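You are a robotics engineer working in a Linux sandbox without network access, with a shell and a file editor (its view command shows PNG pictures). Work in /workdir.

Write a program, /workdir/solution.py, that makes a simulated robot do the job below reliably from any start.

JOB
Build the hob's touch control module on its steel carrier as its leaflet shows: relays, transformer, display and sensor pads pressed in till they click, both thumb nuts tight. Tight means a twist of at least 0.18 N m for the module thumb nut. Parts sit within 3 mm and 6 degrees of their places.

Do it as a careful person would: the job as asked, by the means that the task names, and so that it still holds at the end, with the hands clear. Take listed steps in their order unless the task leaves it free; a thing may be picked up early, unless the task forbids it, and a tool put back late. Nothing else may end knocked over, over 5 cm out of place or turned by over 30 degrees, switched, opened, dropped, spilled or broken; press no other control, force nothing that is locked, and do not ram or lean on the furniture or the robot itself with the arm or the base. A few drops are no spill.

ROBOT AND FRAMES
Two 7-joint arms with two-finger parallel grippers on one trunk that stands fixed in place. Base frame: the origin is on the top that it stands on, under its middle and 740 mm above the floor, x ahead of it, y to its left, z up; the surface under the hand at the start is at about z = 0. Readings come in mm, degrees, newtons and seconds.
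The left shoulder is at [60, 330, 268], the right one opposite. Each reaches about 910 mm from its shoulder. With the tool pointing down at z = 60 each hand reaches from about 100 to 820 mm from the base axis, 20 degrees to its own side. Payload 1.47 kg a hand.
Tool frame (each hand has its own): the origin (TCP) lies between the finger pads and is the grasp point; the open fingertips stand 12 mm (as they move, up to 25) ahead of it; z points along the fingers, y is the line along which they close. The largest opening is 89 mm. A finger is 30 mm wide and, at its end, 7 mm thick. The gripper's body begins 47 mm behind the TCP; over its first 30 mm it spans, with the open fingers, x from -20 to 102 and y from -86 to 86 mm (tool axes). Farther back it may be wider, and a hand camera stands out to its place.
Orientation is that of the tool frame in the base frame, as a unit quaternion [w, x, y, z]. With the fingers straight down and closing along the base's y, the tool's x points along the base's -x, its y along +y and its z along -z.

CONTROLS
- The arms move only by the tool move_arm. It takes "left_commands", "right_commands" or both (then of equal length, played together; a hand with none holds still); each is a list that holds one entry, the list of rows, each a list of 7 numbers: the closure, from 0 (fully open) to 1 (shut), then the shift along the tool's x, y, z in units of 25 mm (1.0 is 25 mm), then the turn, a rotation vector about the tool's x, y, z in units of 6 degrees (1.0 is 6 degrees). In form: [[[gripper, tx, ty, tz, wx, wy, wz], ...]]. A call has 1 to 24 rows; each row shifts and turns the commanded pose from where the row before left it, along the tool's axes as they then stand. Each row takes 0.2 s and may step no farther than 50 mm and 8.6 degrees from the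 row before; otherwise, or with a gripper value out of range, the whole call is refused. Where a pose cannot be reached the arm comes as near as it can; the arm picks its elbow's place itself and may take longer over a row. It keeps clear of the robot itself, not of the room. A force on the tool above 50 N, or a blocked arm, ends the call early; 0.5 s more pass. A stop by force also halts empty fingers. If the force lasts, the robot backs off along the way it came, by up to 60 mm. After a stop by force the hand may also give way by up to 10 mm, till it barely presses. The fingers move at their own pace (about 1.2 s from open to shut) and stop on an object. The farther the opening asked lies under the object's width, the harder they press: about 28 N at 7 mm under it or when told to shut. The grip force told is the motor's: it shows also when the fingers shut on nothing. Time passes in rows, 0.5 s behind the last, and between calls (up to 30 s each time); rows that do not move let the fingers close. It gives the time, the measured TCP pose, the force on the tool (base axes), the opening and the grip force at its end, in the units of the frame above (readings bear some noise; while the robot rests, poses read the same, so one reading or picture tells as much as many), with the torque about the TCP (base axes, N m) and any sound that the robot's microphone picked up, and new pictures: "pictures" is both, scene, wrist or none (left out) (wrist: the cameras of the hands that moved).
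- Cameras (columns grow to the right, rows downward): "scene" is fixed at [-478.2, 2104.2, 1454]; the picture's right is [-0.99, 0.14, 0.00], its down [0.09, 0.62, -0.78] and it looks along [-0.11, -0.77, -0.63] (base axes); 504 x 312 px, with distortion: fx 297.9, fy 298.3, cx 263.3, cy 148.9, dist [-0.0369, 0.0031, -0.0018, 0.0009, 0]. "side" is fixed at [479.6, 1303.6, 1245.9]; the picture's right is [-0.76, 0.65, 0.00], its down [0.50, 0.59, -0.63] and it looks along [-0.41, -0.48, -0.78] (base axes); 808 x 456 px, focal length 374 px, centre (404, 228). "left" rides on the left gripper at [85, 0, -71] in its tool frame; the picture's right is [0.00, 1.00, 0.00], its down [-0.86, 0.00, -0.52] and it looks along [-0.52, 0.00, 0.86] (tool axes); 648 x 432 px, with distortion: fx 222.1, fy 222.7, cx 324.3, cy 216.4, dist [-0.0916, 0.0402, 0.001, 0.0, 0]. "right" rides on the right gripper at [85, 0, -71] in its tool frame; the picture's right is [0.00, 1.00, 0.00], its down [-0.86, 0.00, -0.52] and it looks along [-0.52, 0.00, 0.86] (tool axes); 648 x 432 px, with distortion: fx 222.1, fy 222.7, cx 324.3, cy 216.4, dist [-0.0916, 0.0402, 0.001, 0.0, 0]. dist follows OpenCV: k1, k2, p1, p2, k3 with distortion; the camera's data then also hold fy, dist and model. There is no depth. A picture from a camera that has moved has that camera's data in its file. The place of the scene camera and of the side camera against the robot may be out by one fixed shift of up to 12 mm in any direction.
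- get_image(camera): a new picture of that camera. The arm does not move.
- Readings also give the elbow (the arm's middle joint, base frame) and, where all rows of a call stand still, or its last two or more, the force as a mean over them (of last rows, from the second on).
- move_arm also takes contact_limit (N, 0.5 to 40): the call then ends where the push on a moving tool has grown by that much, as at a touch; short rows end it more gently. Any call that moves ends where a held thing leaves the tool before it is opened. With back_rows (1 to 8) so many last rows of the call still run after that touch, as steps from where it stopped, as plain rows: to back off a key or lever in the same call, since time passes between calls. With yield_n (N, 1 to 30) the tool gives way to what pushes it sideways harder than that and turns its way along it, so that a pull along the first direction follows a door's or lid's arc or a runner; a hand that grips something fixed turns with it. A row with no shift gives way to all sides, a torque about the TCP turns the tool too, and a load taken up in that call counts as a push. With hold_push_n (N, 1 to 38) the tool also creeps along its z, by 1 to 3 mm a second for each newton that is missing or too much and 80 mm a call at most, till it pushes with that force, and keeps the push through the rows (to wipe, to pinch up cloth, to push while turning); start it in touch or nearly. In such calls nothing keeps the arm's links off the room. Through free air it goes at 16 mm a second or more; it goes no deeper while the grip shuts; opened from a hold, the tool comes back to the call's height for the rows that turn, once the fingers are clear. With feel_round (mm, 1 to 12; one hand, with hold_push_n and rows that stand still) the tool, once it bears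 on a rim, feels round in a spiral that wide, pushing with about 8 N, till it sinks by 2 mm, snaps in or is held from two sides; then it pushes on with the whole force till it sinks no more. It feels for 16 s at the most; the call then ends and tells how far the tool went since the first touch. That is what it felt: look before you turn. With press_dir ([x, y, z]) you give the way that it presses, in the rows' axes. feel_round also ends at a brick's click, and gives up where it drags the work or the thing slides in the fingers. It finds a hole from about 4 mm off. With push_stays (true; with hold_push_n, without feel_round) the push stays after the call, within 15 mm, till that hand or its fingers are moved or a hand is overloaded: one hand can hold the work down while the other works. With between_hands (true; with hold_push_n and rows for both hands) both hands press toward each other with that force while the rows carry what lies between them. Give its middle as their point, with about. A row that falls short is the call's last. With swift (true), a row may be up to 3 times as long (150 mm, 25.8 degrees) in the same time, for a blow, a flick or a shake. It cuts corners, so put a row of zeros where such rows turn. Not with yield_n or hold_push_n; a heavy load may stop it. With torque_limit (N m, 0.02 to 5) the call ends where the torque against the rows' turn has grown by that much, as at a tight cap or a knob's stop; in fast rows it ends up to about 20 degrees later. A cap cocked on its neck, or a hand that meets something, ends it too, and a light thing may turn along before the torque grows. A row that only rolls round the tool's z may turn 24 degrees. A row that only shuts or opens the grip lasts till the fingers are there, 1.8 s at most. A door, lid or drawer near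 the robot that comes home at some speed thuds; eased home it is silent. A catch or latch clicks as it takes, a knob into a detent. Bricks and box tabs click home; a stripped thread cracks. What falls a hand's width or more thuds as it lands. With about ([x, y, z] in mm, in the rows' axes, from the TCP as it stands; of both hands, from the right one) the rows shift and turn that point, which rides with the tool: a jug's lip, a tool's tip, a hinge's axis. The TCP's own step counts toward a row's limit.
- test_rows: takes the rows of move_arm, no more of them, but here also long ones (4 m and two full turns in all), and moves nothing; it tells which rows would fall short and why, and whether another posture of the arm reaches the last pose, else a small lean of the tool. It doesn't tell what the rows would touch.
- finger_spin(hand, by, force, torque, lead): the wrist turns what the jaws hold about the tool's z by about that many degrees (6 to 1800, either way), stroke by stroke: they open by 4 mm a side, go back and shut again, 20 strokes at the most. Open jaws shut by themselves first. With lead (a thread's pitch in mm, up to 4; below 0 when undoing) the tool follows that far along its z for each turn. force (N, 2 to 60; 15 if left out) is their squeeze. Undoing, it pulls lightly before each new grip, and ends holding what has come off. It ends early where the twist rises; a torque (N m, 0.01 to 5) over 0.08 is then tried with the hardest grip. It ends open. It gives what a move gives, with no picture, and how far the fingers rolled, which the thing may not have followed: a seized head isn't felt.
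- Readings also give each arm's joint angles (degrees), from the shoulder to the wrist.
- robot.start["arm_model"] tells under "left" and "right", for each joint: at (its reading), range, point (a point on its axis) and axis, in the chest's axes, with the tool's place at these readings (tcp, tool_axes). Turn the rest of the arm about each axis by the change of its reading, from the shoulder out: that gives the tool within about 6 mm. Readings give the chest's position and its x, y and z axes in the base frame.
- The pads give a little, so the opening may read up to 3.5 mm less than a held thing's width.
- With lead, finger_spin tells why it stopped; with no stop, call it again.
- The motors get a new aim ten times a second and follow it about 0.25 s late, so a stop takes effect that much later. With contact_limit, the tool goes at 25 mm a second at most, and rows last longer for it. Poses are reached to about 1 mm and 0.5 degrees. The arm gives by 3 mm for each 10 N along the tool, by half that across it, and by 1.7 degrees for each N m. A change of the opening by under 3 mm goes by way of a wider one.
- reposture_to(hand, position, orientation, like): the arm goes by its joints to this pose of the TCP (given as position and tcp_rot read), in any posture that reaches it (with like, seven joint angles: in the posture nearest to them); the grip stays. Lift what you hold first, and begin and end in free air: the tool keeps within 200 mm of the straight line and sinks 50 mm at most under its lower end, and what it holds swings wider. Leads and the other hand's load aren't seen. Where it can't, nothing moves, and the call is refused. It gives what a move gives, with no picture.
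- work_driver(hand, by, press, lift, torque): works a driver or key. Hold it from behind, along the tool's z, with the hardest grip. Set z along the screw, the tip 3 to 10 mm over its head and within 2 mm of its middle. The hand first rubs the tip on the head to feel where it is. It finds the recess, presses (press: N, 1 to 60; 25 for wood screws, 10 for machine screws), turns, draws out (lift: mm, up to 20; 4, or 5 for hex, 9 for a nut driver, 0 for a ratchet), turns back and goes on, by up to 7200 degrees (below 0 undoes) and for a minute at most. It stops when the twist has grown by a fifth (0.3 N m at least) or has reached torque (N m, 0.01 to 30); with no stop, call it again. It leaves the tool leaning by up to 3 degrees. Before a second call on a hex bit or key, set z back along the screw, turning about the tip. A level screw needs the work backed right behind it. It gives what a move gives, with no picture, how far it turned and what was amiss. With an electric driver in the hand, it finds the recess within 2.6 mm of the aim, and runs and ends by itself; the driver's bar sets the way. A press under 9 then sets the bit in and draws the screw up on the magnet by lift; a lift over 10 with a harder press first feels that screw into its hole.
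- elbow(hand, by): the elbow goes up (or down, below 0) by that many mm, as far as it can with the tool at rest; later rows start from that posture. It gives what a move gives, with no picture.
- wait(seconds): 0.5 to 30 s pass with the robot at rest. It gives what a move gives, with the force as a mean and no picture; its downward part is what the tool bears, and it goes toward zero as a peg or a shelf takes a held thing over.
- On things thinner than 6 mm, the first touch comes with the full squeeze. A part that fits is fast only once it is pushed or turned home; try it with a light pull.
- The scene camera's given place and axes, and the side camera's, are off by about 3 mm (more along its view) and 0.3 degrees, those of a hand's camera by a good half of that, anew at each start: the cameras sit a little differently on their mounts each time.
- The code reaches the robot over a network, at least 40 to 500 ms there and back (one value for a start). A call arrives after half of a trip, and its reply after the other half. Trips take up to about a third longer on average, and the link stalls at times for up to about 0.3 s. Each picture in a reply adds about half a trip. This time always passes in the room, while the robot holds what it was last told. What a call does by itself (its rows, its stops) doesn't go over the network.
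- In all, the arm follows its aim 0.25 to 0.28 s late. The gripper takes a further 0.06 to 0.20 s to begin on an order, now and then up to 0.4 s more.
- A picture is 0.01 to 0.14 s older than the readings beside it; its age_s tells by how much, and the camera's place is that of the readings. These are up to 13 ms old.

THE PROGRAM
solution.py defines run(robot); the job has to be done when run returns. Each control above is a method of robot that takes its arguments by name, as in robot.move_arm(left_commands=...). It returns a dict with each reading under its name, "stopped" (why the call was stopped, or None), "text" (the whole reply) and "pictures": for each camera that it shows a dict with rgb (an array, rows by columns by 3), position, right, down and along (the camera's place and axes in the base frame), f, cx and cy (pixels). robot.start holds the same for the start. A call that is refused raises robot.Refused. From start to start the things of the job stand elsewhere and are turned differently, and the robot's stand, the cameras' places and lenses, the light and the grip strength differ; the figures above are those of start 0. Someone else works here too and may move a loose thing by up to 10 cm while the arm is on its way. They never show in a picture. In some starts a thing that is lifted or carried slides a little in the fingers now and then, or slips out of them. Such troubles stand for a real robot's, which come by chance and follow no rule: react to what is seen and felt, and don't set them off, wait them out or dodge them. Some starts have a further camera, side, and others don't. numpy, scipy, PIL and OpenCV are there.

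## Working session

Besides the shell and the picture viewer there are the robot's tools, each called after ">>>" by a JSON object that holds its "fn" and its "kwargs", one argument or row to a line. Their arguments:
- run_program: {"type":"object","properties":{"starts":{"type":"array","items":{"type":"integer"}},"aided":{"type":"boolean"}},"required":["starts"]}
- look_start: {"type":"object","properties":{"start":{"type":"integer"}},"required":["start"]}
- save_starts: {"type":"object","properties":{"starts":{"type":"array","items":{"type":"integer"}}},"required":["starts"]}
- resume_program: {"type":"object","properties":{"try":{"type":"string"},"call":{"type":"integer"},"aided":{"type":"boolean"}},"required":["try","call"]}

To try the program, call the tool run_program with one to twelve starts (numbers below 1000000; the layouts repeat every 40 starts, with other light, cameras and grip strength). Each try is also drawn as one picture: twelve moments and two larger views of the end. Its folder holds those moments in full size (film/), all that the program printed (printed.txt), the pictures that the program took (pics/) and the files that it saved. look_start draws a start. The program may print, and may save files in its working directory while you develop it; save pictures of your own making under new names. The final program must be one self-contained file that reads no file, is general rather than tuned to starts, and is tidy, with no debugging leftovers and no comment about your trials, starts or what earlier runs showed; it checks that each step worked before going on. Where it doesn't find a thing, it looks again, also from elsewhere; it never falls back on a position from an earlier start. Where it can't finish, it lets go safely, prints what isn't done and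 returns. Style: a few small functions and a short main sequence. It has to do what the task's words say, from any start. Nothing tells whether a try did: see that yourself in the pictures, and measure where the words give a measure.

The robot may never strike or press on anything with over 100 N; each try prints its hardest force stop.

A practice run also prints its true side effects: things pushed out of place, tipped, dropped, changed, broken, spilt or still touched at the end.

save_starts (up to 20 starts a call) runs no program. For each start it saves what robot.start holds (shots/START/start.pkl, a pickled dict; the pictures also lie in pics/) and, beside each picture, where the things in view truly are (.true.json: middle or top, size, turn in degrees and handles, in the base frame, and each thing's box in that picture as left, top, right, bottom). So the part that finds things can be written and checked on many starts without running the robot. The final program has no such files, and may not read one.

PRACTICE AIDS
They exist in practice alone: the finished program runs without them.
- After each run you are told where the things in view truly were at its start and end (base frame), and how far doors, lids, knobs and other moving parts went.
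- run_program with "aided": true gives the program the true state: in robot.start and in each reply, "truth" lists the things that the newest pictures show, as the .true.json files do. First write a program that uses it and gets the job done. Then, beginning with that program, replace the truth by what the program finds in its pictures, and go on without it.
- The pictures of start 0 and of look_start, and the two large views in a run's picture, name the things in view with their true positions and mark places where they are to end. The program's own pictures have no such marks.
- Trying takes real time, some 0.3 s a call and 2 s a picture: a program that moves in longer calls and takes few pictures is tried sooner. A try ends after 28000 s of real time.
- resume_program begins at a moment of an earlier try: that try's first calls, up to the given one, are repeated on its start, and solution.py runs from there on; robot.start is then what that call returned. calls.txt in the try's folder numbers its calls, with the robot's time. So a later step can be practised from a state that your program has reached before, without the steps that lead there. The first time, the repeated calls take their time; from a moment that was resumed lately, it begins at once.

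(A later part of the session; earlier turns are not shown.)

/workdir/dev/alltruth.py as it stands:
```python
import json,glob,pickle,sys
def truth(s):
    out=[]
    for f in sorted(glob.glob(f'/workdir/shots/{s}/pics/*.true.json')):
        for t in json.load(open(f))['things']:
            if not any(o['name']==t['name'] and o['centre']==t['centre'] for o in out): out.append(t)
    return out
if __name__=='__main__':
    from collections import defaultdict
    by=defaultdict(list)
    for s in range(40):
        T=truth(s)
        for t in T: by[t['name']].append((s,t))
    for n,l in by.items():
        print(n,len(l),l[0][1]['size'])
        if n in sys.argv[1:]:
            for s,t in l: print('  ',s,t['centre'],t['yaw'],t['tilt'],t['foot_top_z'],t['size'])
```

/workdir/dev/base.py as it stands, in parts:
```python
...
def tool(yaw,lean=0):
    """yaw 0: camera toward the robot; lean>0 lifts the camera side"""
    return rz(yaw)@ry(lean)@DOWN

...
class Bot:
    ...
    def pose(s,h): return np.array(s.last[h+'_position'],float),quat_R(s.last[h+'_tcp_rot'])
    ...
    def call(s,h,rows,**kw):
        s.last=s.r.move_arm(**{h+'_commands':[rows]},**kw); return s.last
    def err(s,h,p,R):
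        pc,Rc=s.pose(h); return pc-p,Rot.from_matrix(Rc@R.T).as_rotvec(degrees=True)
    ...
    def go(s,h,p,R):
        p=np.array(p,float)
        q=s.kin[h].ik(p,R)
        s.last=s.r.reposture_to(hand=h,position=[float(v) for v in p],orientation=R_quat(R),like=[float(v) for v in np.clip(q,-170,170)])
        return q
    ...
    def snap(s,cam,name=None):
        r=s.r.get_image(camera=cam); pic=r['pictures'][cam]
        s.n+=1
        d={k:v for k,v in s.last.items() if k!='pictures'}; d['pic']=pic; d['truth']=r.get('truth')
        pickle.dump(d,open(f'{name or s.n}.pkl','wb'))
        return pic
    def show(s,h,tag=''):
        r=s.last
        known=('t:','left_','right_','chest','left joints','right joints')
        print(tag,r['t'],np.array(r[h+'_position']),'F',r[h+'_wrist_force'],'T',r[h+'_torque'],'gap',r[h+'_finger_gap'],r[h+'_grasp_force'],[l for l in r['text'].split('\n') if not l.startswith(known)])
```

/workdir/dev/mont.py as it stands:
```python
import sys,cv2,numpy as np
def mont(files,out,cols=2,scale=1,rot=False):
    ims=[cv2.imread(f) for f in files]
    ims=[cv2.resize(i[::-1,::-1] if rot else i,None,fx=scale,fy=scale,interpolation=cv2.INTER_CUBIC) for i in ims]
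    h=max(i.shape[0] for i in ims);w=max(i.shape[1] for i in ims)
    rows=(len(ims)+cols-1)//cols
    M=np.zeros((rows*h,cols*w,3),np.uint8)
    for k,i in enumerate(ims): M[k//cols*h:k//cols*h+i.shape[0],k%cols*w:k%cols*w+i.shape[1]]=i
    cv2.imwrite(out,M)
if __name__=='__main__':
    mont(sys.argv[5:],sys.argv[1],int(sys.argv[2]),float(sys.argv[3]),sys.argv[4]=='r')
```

View /workdir/runs/005_start0/film.png

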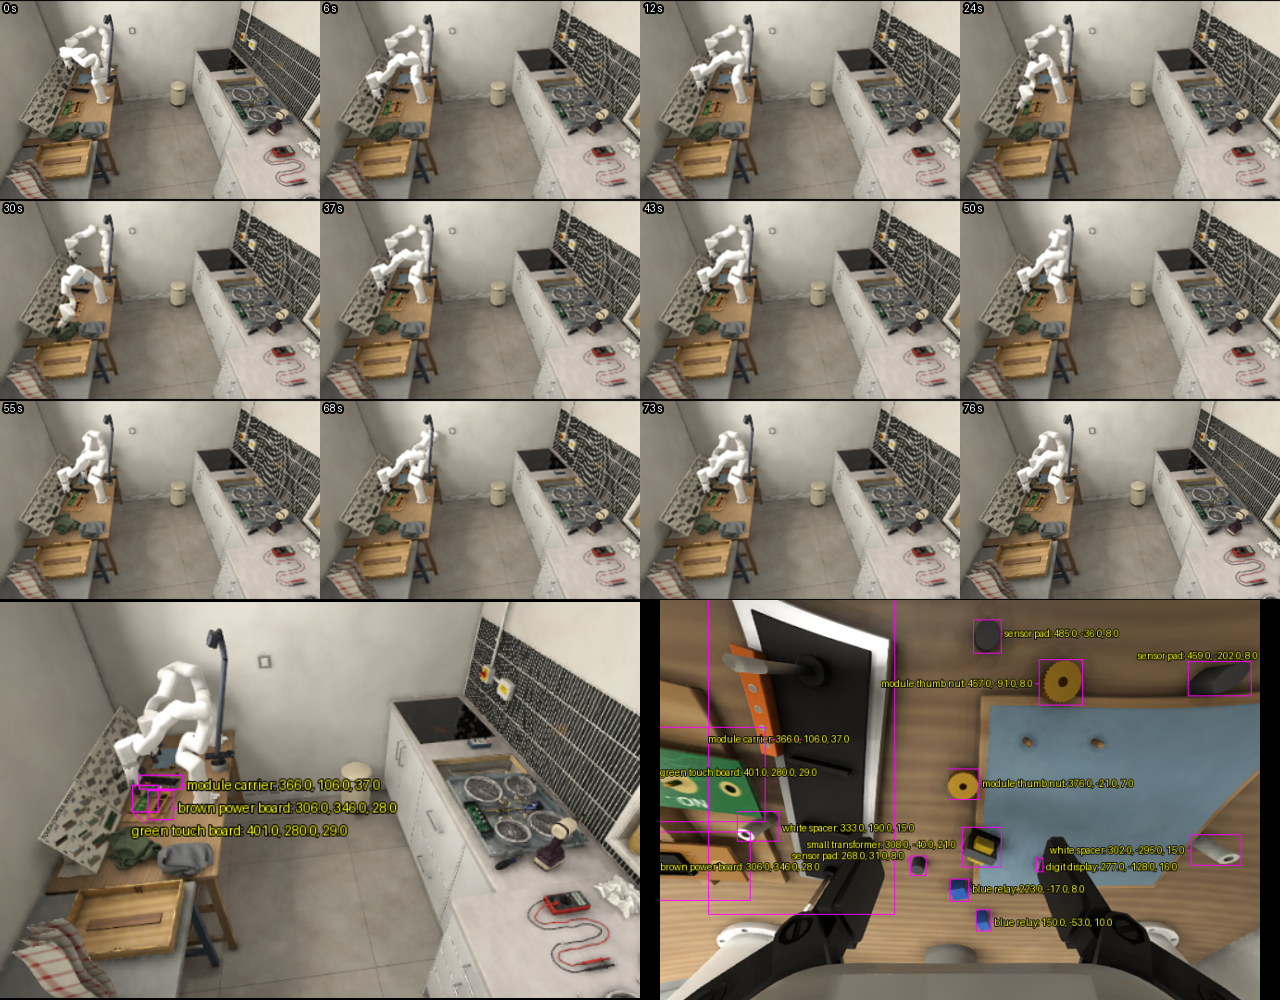

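```bash
cd /workdir && python3 dev/mont.py /tmp/m.png 3 1 n runs/005_start0/pics/{012,015,019,028,026,021,031,033,035}_left.png;  python3 dev/mont.py /tmp/m2.png 2 1.4 n runs/005_start0/pics/{039,041}_left.png runs/005_start0/pics/{048,053,057,062}_right.png
```

```text
(no output)
```

View /tmp/m.png

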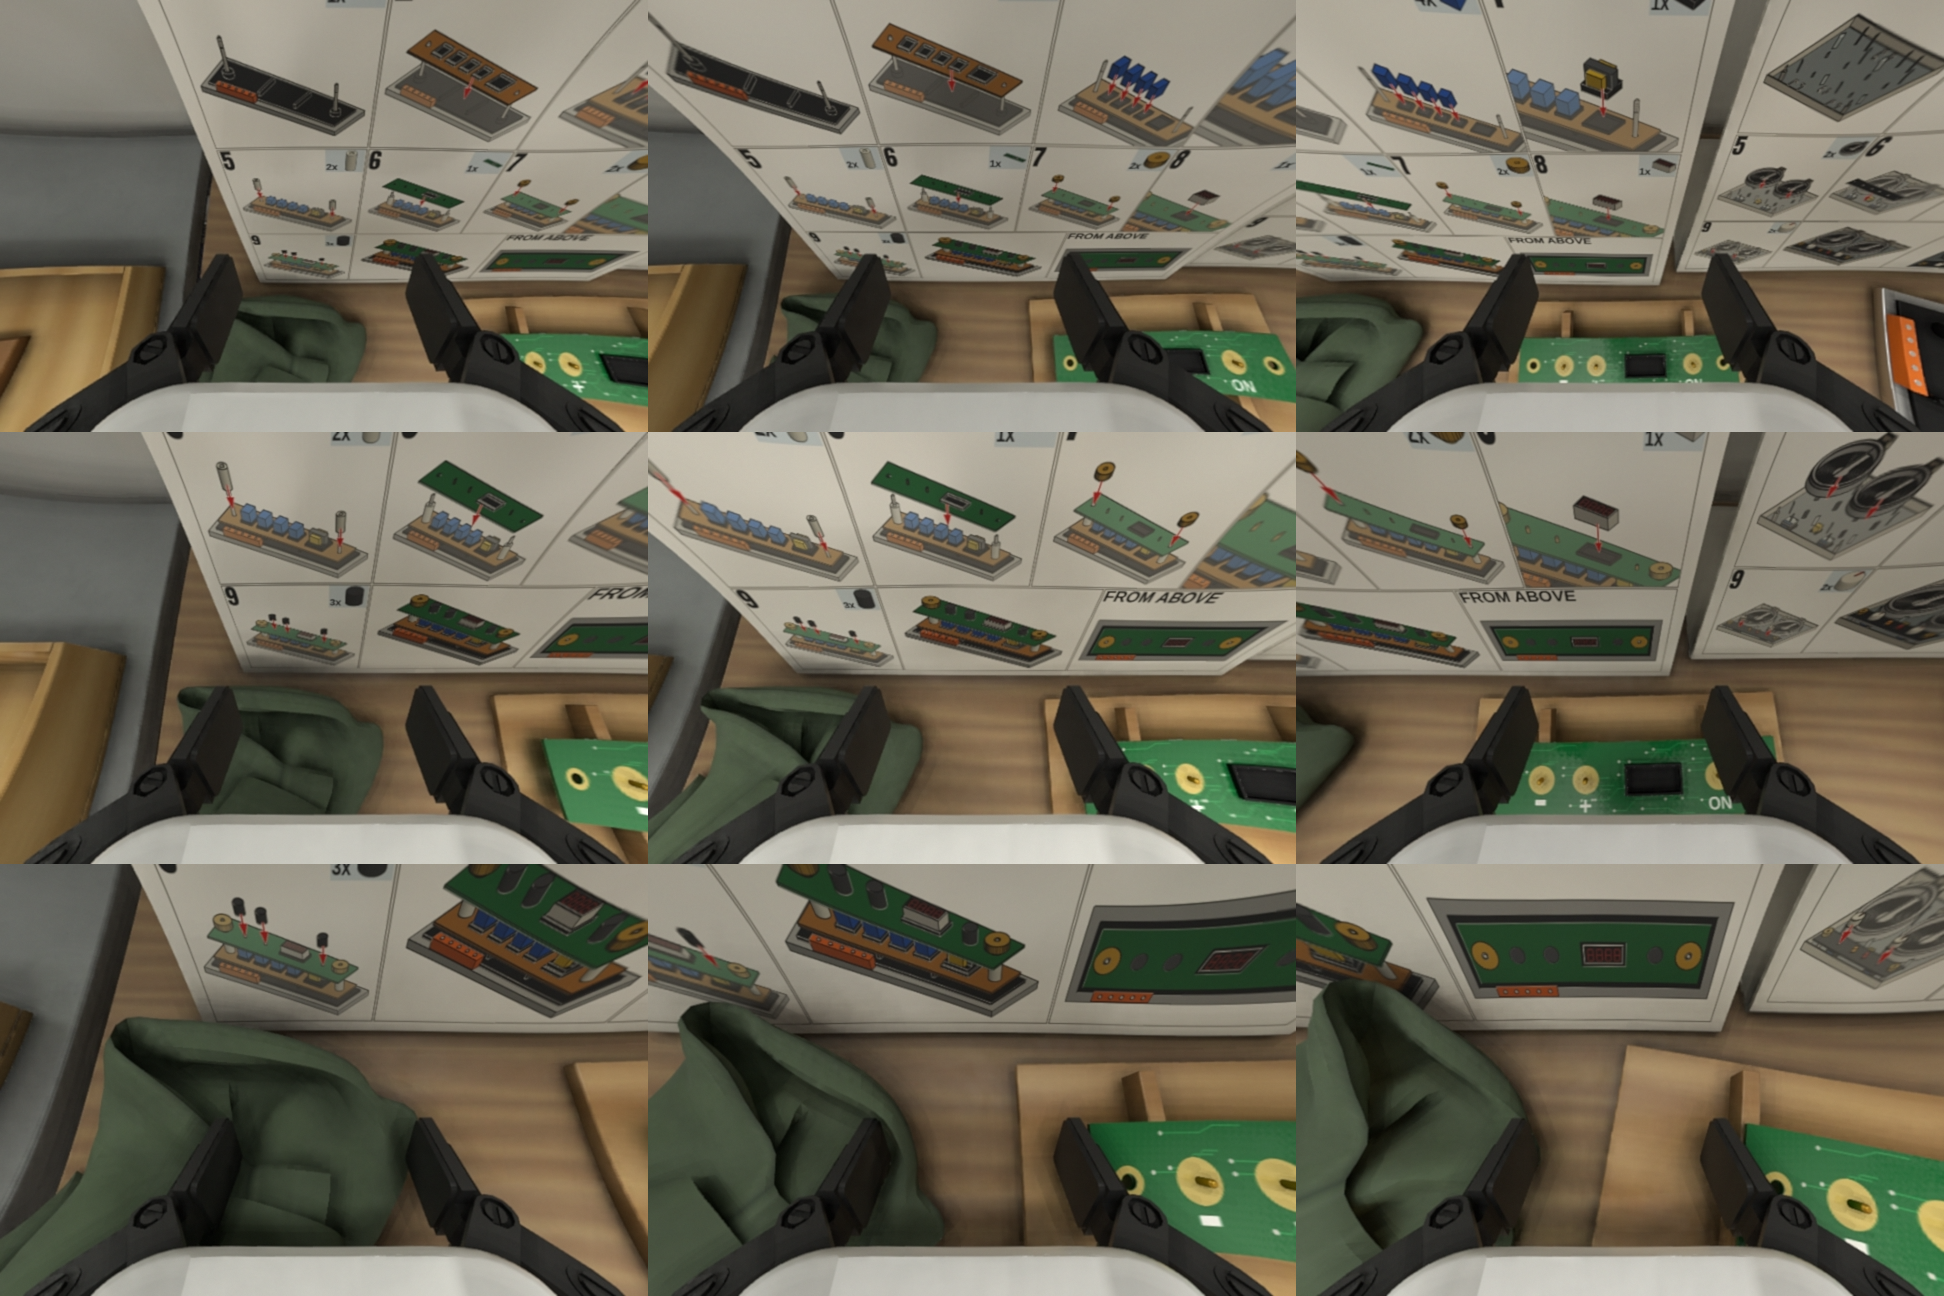

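View /tmp/m2.png

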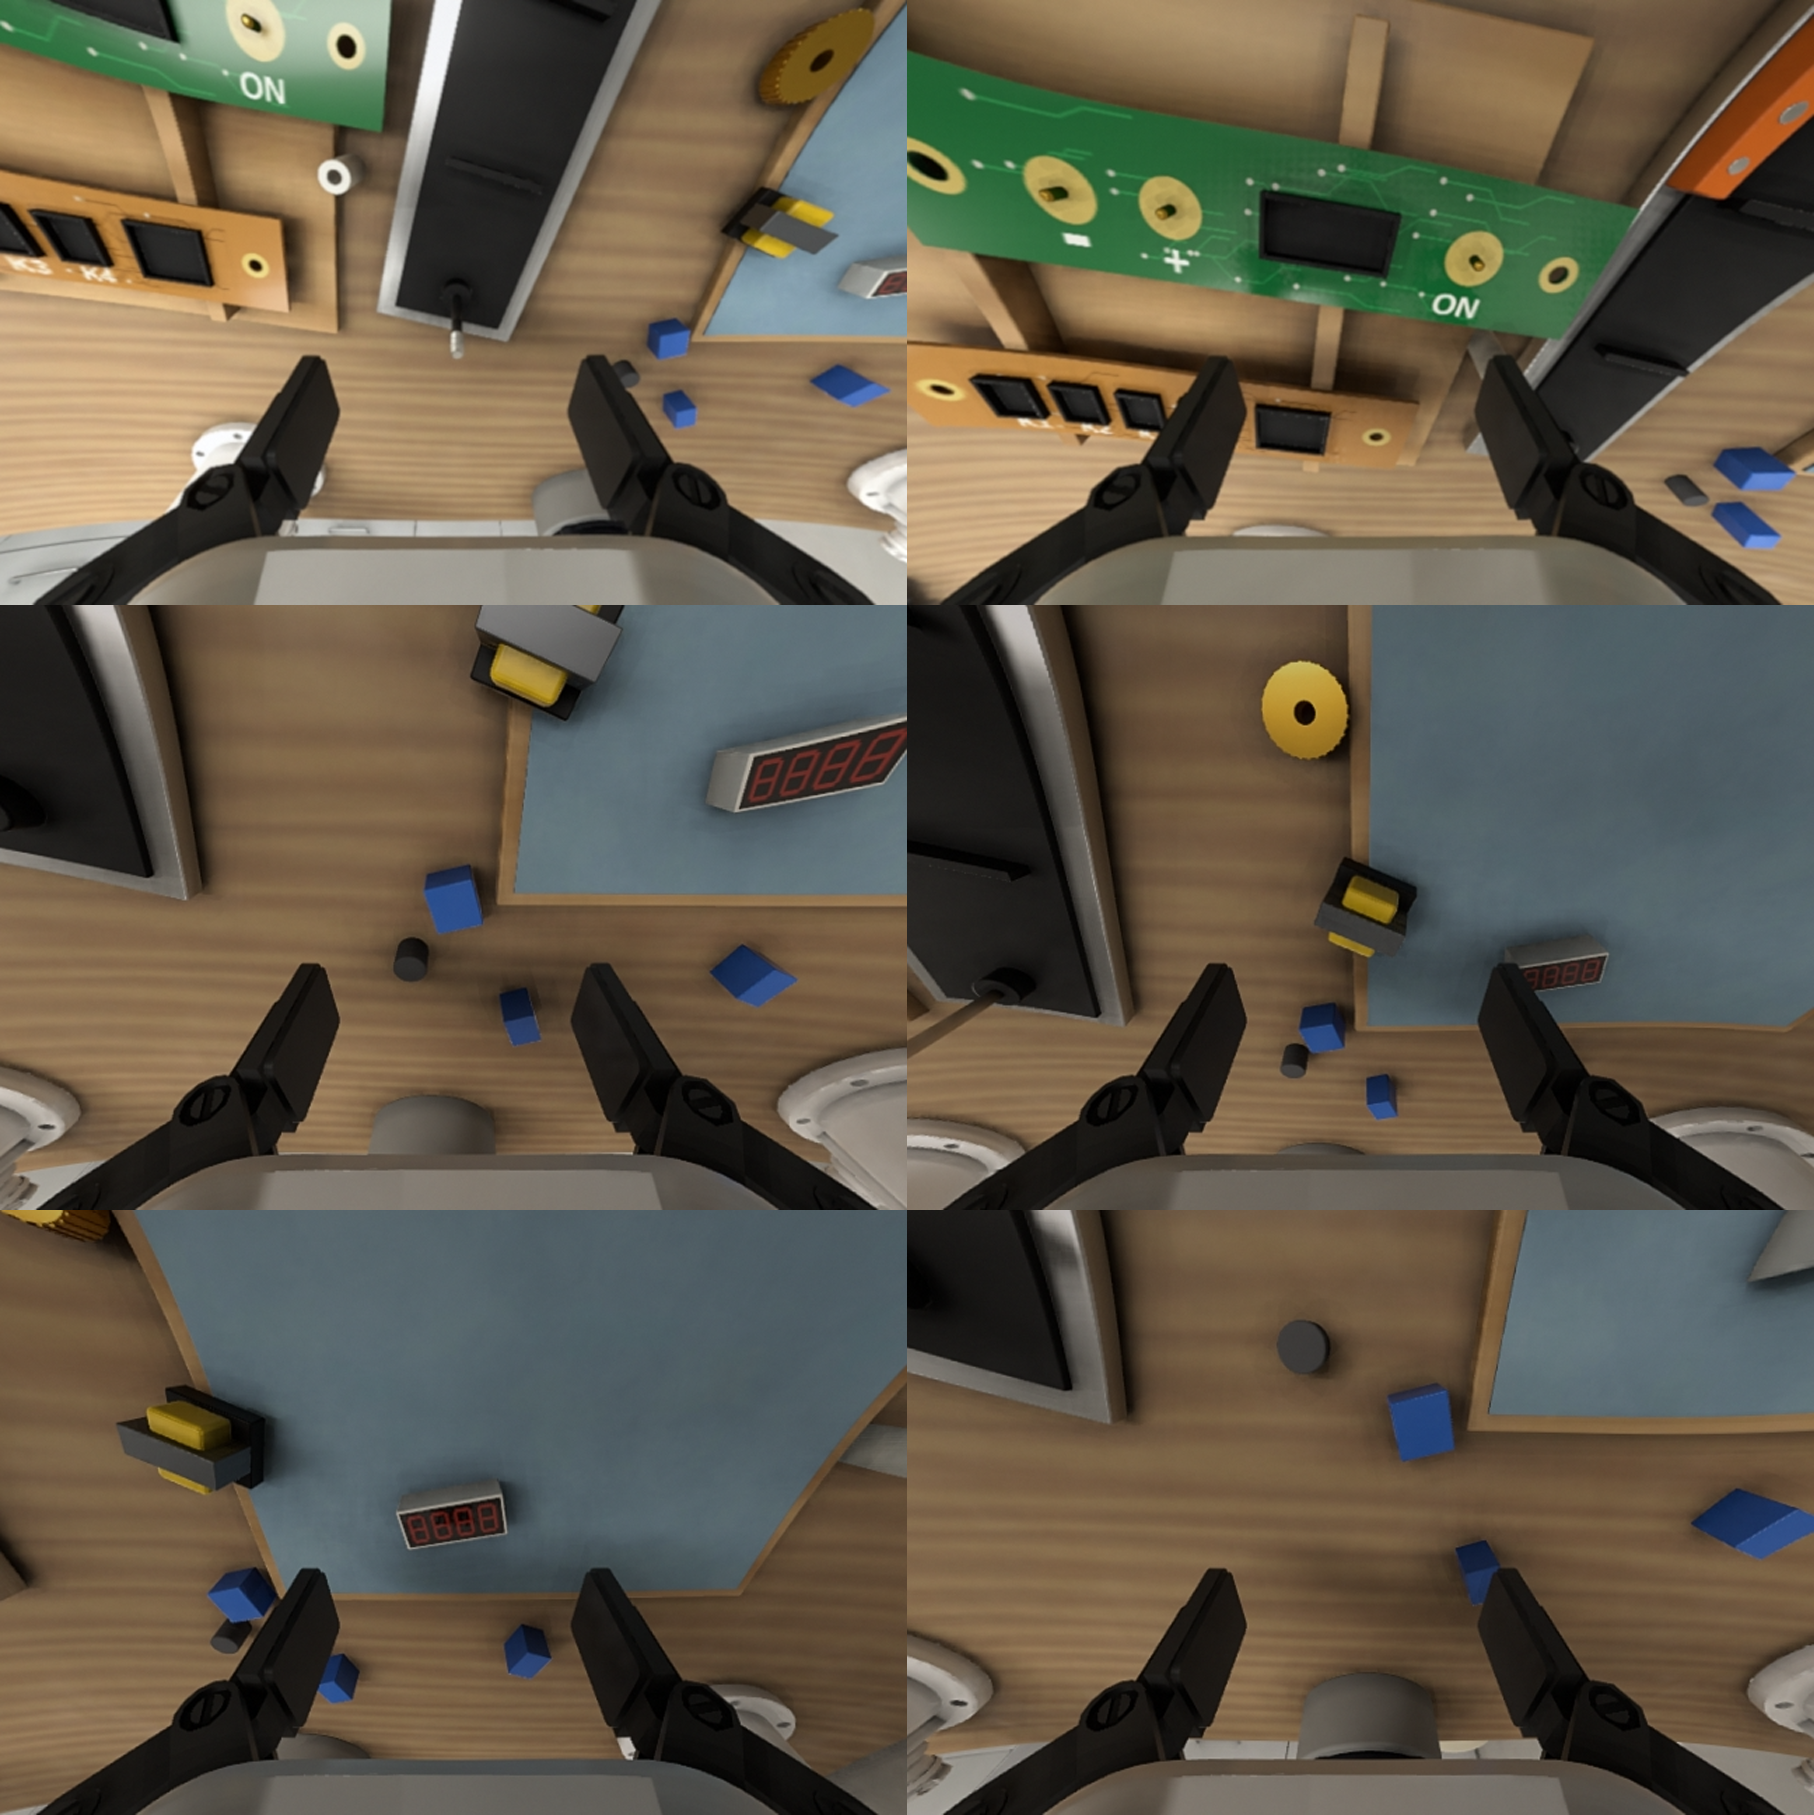

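```bash
cd /workdir && grep -n repost runs/005_start0/calls.txt; python3 - <<'E'
import pickle,cv2
im=[cv2.resize(pickle.load(open(f'/workdir/shots/{s}/start.pkl','rb'))['pictures']['side']['rgb'][0:300,60:460,::-1],None,fx=2,fy=2,interpolation=cv2.INTER_CUBIC) for s in (0,4)]
import numpy as np
cv2.imwrite('/tmp/m.png',np.hstack(im))
E
cat > solution.py <<'E'
import sys; sys.path.insert(0,'/workdir/dev')
from base import *
def run(robot):
    b=Bot(robot)
    h='right'
    q=b.go(h,[300,-150,200],tool(180)); print(q); print(b.last['text'])
    b.snap('side')
    h='left'
    p,R=np.array([350,330,200.]),tool(180)
    b.go(h,p,R); b.show(h); 
    def rel(d,n=1,hold=1):
        d=np.array(d,float)
        b.call(h,[[0,*(R.T@d/n/25),0,0,0]]*n+[[0]*7]*hold)
    aim=p.copy()
    for d,n in [([0,0,-100],3),([0,0,-1],1),([0,0,-1],1),([0,0,1],1),([0,0,1],1),([0,0,1],1),([0,0,1],1),([1,0,0],1),([1,0,0],1),([1,0,0],1),([-1,0,0],1),([-1,0,0],1),([-1,0,0],1),([0,1,0],1),([0,1,0],1),([0,-1,0],1),([0,-1,0],1),([0,-.3,0],1),([0,-.3,0],1),([0,.3,0],1),([0,100,0],3),([0,-100,0],10),([50,0,0],10),([-50,0,0],10),([0,0,40],10),([0,0,-40],10),([0,0,40],1),([0,0,-40],1)]:
        p0=b.pose(h)[0]; rel(d,n); aim+=d
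        print(d,n,'moved',b.pose(h)[0]-p0,'err',*b.err(h,aim,R))
E
```

```text
1:1 3.3 s reposture_to
37:37 47.0 s reposture_to
```

>>> {"fn": "run_program", "kwargs": {
  "starts": [0]
}}

```text
start 0: the program ran to its end; ended at 46 s after 31 calls; force stops 0; side effects: none; picture: runs/006_start0/film.png
truly, at the start (base frame, mm): module carrier middle [366.0, 106.0, 37.0], turned 164.0 degrees; brown power board middle [319.0, 430.0, 28.0], turned -89.0 degrees; green touch board middle [429.0, 432.0, 29.0], turned -89.0 degrees; white spacer middle [347.0, 254.0, 15.0], turned 169.0 degrees; white spacer middle [302.0, -295.0, 15.0], turned 32.0 degrees; blue relay middle [179.0, -171.0, 10.0], turned -115.0 degrees; blue relay middle [440.0, -340.0, 10.0], turned -56.0 degrees; blue relay middle [223.0, -17.0, 8.0], turned -161.0 degrees; small transformer middle [308.0, -40.0, 21.0], turned 69.0 degrees; digit display middle [277.0, -128.0, 16.0], turned -79.0 degrees; sensor pad middle [188.0, 4.0, 8.0], turned -71.0 degrees; sensor pad middle [459.0, -202.0, 8.0], turned -55.0 degrees; sensor pad middle [485.0, -36.0, 8.0], turned 101.0 degrees; module thumb nut middle [457.0, -91.0, 8.0], turned 168.0 degrees; module thumb nut middle [376.0, -21.0, 7.0], turned 13.0 degrees; leaflet middle [625.0, -267.0, 133.0], turned -90.0 degrees
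truly, at the end (base frame, mm): module carrier middle [366.0, 106.0, 37.0], turned 164.0 degrees; brown power board middle [319.0, 430.0, 28.0], turned -89.0 degrees; green touch board middle [429.0, 432.0, 29.0], turned -89.0 degrees; white spacer middle [347.0, 254.0, 15.0], turned 169.0 degrees; white spacer middle [302.0, -295.0, 15.0], turned 32.0 degrees; blue relay middle [179.0, -171.0, 10.0], turned -115.0 degrees; blue relay middle [440.0, -340.0, 10.0], turned -56.0 degrees; blue relay middle [223.0, -17.0, 8.0], turned -161.0 degrees; blue relay middle [150.0, -53.0, 10.0], turned -71.0 degrees; small transformer middle [308.0, -40.0, 21.0], turned 69.0 degrees; digit display middle [277.0, -128.0, 16.0], turned -79.0 degrees; sensor pad middle [188.0, 4.0, 8.0], turned -71.0 degrees; sensor pad middle [459.0, -202.0, 8.0], turned -55.0 degrees; sensor pad middle [485.0, -36.0, 8.0], turned 101.0 degrees; module thumb nut middle [457.0, -91.0, 8.0], turned 168.0 degrees; module thumb nut middle [376.0, -21.0, 7.0], turned 13.0 degrees
 or arm so far: 46 N
stops so far: 1
stopped (right hand): the arm was blocked (forearm on something outside); the commanded pose is now the measured one
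 6.9 [350.1 330.1 199.7] F [0.4, -0.1, -0.3] T [-0.03, 0.04, -0.03] gap 88.7 0.1 ['the right forearm leant on something, up to 17 N', 'hardest press of base, trunk or arm so far: 46 N', 'stops so far: 1']
[0, 0, -100] 3 moved [  -1.1    0.5 -101.4] err [-1.   0.6 -1.7] [ 0.    0.   -0.11]
[0, 0, -1] 1 moved [1.2 0.8 0.1] err [ 0.2  1.4 -0.6] [-0.   -0.11  0.  ]
[0, 0, -1] 1 moved [-1.  -0.5 -1.9] err [-0.8  0.9 -1.5] [ 0.    0.   -0.11]
[0, 0, 1] 1 moved [ 0.4 -0.4  1.2] err [-0.4  0.5 -1.3] [-0.   -0.11 -0.11]
[0, 0, 1] 1 moved [0.5 0.1 1.4] err [ 0.1  0.6 -0.9] [ 0.    0.   -0.11]
[0, 0, 1] 1 moved [-0.6 -0.1  0.9] err [-0.5  0.5 -1. ] [ 0.    0.   -0.11]
[0, 0, 1] 1 moved [0.3 0.1 2.1] err [-0.2  0.6  0.1] [-0.   -0.11 -0.11]
[1, 0, 0] 1 moved [ 0.8 -0.2 -0.2] err [-0.4  0.4 -0.1] [ 0.    0.   -0.11]
[1, 0, 0] 1 moved [ 0.9 -0.1 -0.1] err [-0.5  0.3 -0.2] [ 0.    0.   -0.11]
[1, 0, 0] 1 moved [ 0.   0.  -0.1] err [-1.5  0.3 -0.3] [ 0.    0.   -0.11]
[-1, 0, 0] 1 moved [0. 0. 0.] err [-0.5  0.3 -0.3] [ 0.    0.   -0.11]
[-1, 0, 0] 1 moved [-0.9  0.   0.1] err [-0.4  0.3 -0.2] [ 0.    0.   -0.11]
[-1, 0, 0] 1 moved [ 0.1 -0.1  0. ] err [ 0.7  0.2 -0.2] [ 0.    0.   -0.11]
[0, 1, 0] 1 moved [0. 0. 0.] err [ 0.7 -0.8 -0.2] [ 0.    0.   -0.11]
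[0, 1, 0] 1 moved [-0.1  1.2 -0.1] err [ 0.6 -0.6 -0.3] [0. 0. 0.]
[0, -1, 0] 1 moved [-1.1 -0.8 -1. ] err [-0.5 -0.4 -1.3] [ 0.    0.   -0.11]
[0, -1, 0] 1 moved [ 0.3 -1.2  0.9] err [-0.2 -0.6 -0.4] [-0.   -0.11 -0.11]
[0, -0.3, 0] 1 moved [-0.1  0.1 -0.1] err [-0.3 -0.2 -0.5] [ 0.    0.   -0.11]
[0, -0.3, 0] 1 moved [0. 0. 0.] err [-0.3  0.1 -0.5] [ 0.    0.   -0.11]
[0, 0.3, 0] 1 moved [0. 0. 0.] err [-0.3 -0.2 -0.5] [ 0.    0.   -0.11]
[0, 100, 0] 3 moved [ -1.1 101.4   2.4] err [-1.4  1.2  1.9] [-0.11  0.    0.  ]
[0, -100, 0] 10 moved [   1.  -101.5   -2.2] err [-0.4 -0.3 -0.3] [ 0.    0.   -0.11]
[50, 0, 0] 10 moved [50.4  1.6  0.7] err [0.  1.3 0.4] [ 0.    0.   -0.11]
[-50, 0, 0] 10 moved [-49.4  -1.   -0.3] err [0.6 0.3 0.1] [-0.   -0.11 -0.11]
[0, 0, 40] 10 moved [-0.1 -0.7 38.9] err [ 0.5 -0.4 -1. ] [-0.   -0.11  0.  ]
[0, 0, -40] 10 moved [  0.1   0.  -38.3] err [ 0.6 -0.4  0.7] [ 0.    0.   -0.11]
[0, 0, 40] 1 moved [ 0.7  0.  39.7] err [ 1.3 -0.4  0.4] [-0.   -0.11 -0.11]
[0, 0, -40] 1 moved [ -2.2  -0.3 -38.4] err [-0.9 -0.7  2. ] [ 0.    0.   -0.11]
```

View /tmp/m.png

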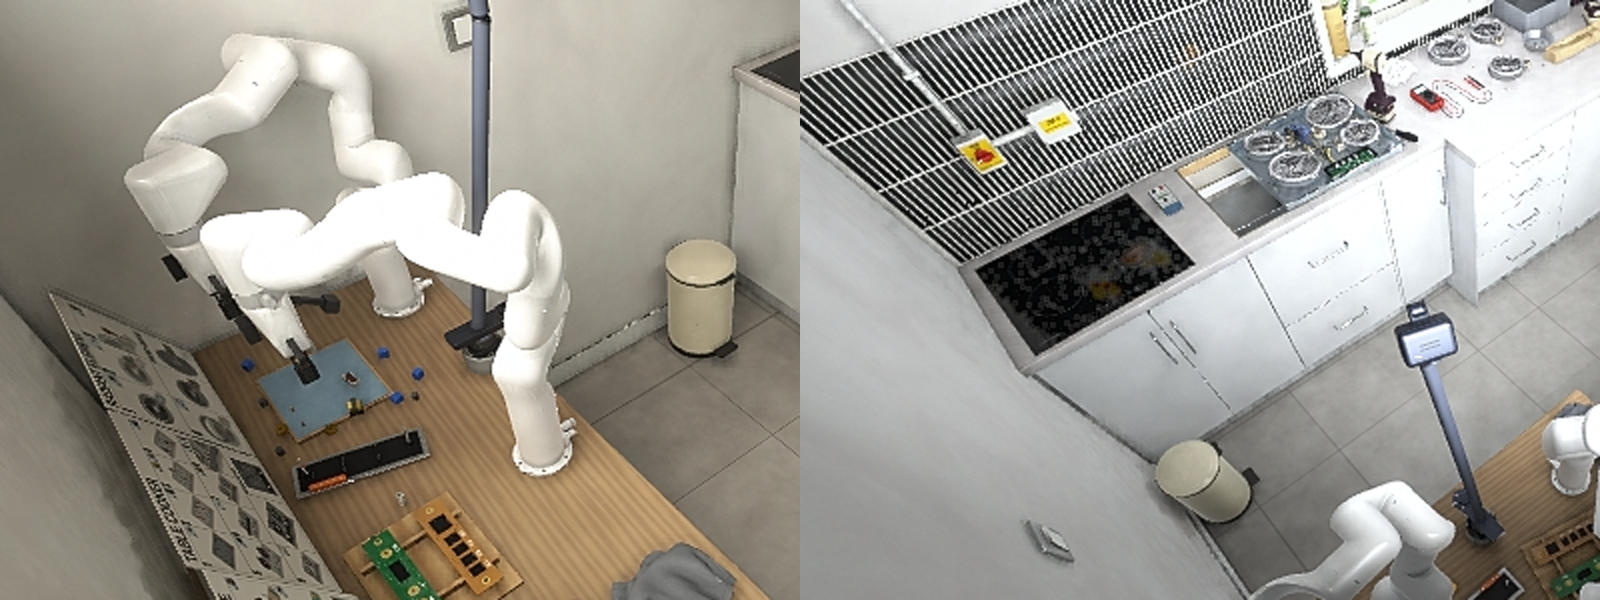

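```bash
cd /workdir && grep -E "^\[ |right_(pos|joint|elb)" runs/006_start0/printed.txt | head; cat > dev/vis.py <<'E'
import numpy as np, cv2
def project(pic,P):
    P=np.asarray(P,float)-pic['position']
    z=P@pic['along']; x=P@pic['right']/z; y=P@pic['down']/z
    k1,k2,p1,p2,k3=pic.get('dist',np.zeros(5)); r2=x*x+y*y
    s=1+r2*(k1+r2*(k2+r2*k3))
    u=pic['f']*(x*s+2*p1*x*y+p2*(r2+2*x*x))+pic['cx']; v=pic.get('fy',pic['f'])*(y*s+p1*(r2+2*y*y)+2*p2*x*y)+pic['cy']
    return np.stack([np.where(z>1,u,-1e4),np.where(z>1,v,-1e4)],-1)
def ortho(pic,x0,x1,y0,y1,z=0,res=1.):
    X,Y=np.meshgrid(np.arange(x1,x0,-res),np.arange(y1,y0,-res),indexing='ij')
    uv=project(pic,np.stack([X,Y,np.full_like(X,z,dtype=float)],-1)).astype(np.float32)
    return cv2.remap(pic['rgb'],uv[...,0],uv[...,1],cv2.INTER_CUBIC)
E
python3 - <<'E'
import sys; sys.path.insert(0,'/workdir/dev')
from alltruth import truth
from vis import *
import pickle
small=["white spacer","blue relay","small transformer","digit display","sensor pad","module thumb nut"]
for s in range(40):
    d=pickle.load(open(f'/workdir/shots/{s}/start.pkl','rb'))
    T=truth(s); C=np.array([t['centre'] for t in T if t['name'] in small])
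    print(s,d['pictures']['scene']['position'],'side' in d['pictures'],len(C),'x',C[:,0].min(),C[:,0].max(),'y',C[:,1].min(),C[:,1].max(),[t['centre'][:2] for t in T if t['name'] in('leaflet','kit board with a blue mat')], d['pictures']['left']['f'],d['pictures']['left']['rgb'].shape[:2],d['pictures']['right']['f'])
E
```

```text
[ 36.86 -32.59   0.   151.25  -0.    61.34  36.86]
right_position: [352.7, -163.5, 236.6]
right_joint angles: [34.9, -26.3, -4.9, 140.5, -1.9, 65.9, -52.4]
right_elbow: [-6.8, -381.2, 553.4]
0 [-478.2 2104.2 1454. ] True 12 x 179.0 485.0 y -340.0 254.0 [[625.0, -267.0]] 222.1 (432, 648) 222.1
1 [-343.4 2139.5 1385.7] True 13 x 165.0 499.0 y -292.0 200.0 [] 222.1 (432, 648) 222.1
2 [ 247.1 1826.8 1243.8] True 13 x 112.0 479.0 y -561.0 -214.0 [] 222.1 (432, 648) 222.1
3 [-1359.3  1174.   1504.5] True 11 x 117.0 480.0 y -509.0 -90.0 [[625.0, -467.0], [334.0, -360.0]] 222.1 (432, 648) 222.1
4 [-1369.5  1441.4  1192.5] True 12 x 11.0 377.0 y -657.0 -195.0 [[525.0, -140.0]] 222.1 (432, 648) 222.1
5 [ 563.2   12.  1501.3] True 13 x 98.0 480.0 y -373.0 205.0 [] 222.1 (432, 648) 222.1
6 [ 606.9 -373.  1265.2] True 11 x 155.0 484.0 y -350.0 202.0 [[334.0, -160.0], [625.0, 160.0]] 222.1 (432, 648) 222.1
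7 [-96.4  19.  775.6] True 13 x 47.0 394.0 y -359.0 161.0 [] 222.1 (432, 648) 222.1
8 [-94.5  15.9 776.5] True 13 x 72.0 457.0 y -319.0 195.0 [] 222.1 (432, 648) 222.1
9 [-218.1 1921.6 1030.3] True 12 x 196.0 431.0 y -253.0 179.0 [[334.0, -160.0]] 222.1 (432, 648) 222.1
10 [-94.5  12.4 775.9] True 13 x 130.0 488.0 y -359.0 166.0 [] 222.1 (432, 648) 222.1
11 [ 500.2 1231.8 1193.4] True 10 x 193.0 410.0 y -391.0 94.0 [[575.0, -317.0], [575.0, 110.0], [284.0, -210.0]] 222.1 (432, 648) 222.1
12 [-94.9  11.2 775.3] True 13 x 79.0 480.0 y -330.0 149.0 [] 222.1 (432, 648) 222.1
13 [-145.1 2028.5  566.3] True 10 x 116.0 471.0 y -340.0 181.0 [[625.0, 110.0], [625.0, -317.0]] 222.1 (432, 648) 222.1
14 [ 284.5 1404.4 1356.6] True 13 x 109.0 459.0 y -360.0 158.0 [] 222.1 (432, 648) 222.1
15 [-1164.1  1539.7  1461.4] True 12 x 75.0 477.0 y -342.0 156.0 [[625.0, 160.0]] 222.1 (432, 648) 222.1
16 [-1840.2  1445.7   840.8] True 12 x 40.0 439.0 y -500.0 -43.0 [[575.0, 10.0]] 222.1 (432, 648) 222.1
17 [-213.3 1813.9 1130.8] True 13 x 116.0 496.0 y -296.0 134.0 [] 222.1 (432, 648) 222.1
18 [ 611.3  234.9 1471.7] True 10 x 150.0 459.0 y -333.0 164.0 [[625.0, 160.0], [334.0, -160.0]] 222.1 (432, 648) 222.1
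19 [ 257.  1673.9 1045.2] True 11 x 200.0 492.0 y -355.0 76.0 [[334.0, -160.0], [625.0, -267.0]] 222.1 (432, 648) 222.1
20 [ 523.8  226.8 1553.2] True 13 x 155.0 486.0 y -313.0 195.0 [] 222.1 (432, 648) 222.1
21 [-97.   10.5 773.8] True 13 x 112.0 425.0 y -343.0 151.0 [] 222.1 (432, 648) 222.1
22 [ 555.5 -259.9 1390.7] True 11 x 167.0 494.0 y -380.0 134.0 [[625.0, 160.0], [625.0, -267.0]] 222.1 (432, 648) 222.1
23 [-346.8 1863.5 1155. ] True 13 x 165.0 496.0 y -352.0 249.0 [] 222.1 (432, 648) 222.1
24 [ 624.3 -192.3 1409.2] True 10 x 236.0 471.0 y -468.0 62.0 [[625.0, 60.0], [625.0, -367.0], [334.0, -260.0]] 222.1 (432, 648) 222.1
25 [ 439.2 1438.4 1178.7] True 13 x 128.0 476.0 y -322.0 136.0 [] 222.1 (432, 648) 222.1
26 [-1618.1  1521.2  1117.3] True 11 x 123.0 476.0 y -364.0 165.0 [[334.0, -210.0], [625.0, 110.0]] 222.1 (432, 648) 222.1
27 [ 178.1 1626.3 1192.9] True 13 x 190.0 484.0 y -353.0 230.0 [] 222.1 (432, 648) 222.1
28 [ 367.3 1497.7 1070. ] True 13 x 156.0 497.0 y -458.0 162.0 [] 222.1 (432, 648) 222.1
29 [ 433.5 1237.3 1362.9] True 11 x 184.0 497.0 y -371.0 156.0 [[334.0, -160.0], [625.0, -267.0]] 222.1 (432, 648) 222.1
30 [-94.   12.9 776.3] True 13 x 99.0 472.0 y -348.0 133.0 [] 222.1 (432, 648) 222.1
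31 [-94.2   6.1 775.4] True 13 x 115.0 484.0 y -349.0 239.0 [] 222.1 (432, 648) 222.1
32 [ 349.1  993.9 1545.9] True 13 x 160.0 504.0 y -382.0 189.0 [] 222.1 (432, 648) 222.1
33 [ 567.2  438.2 1537.2] True 11 x 138.0 488.0 y -346.0 59.0 [[625.0, 160.0], [334.0, -160.0]] 222.1 (432, 648) 222.1
34 [ 327.3 1292.4 1395.7] True 11 x 190.0 477.0 y -322.0 88.0 [[625.0, 160.0], [334.0, -160.0]] 222.1 (432, 648) 222.1
35 [ 573.7 -502.4 1332.6] True 11 x 15.0 427.0 y -582.0 -101.0 [[575.0, -90.0]] 222.1 (432, 648) 222.1
36 [-97.7  16.4 774. ] True 13 x 69.0 471.0 y -336.0 218.0 [] 222.1 (432, 648) 222.1
37 [ 448.4  164.8 1542.9] True 12 x 125.0 415.0 y -302.0 217.0 [[575.0, 160.0]] 222.1 (432, 648) 222.1
38 [-94.1   6.7 775.6] True 13 x 85.0 491.0 y -395.0 150.0 [] 222.1 (432, 648) 222.1
39 [-1456.2  1364.2  1269.5] True 13 x 93.0 482.0 y -529.0 51.0 [] 222.1 (432, 648) 222.1
```

```bash
cd /workdir && python3 - <<'E'
import pickle,cv2,numpy as np
ims=[]
for s in (2,3,4,5,7,11,13,16,20,24,28,32,35,36,38,39):
    p=pickle.load(open(f'/workdir/shots/{s}/start.pkl','rb'))['pictures']['right']
    i=np.ascontiguousarray(p['rgb'][:300,:,::-1]); cv2.putText(i,str(s),(5,25),0,0.8,(0,255,255),2); ims.append(cv2.resize(i,None,fx=.72,fy=.72,interpolation=cv2.INTER_AREA))
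cv2.imwrite('/tmp/m.png',np.vstack([np.hstack(ims[i:i+4]) for i in range(0,16,4)]))
E
```

```text
(no output)
```

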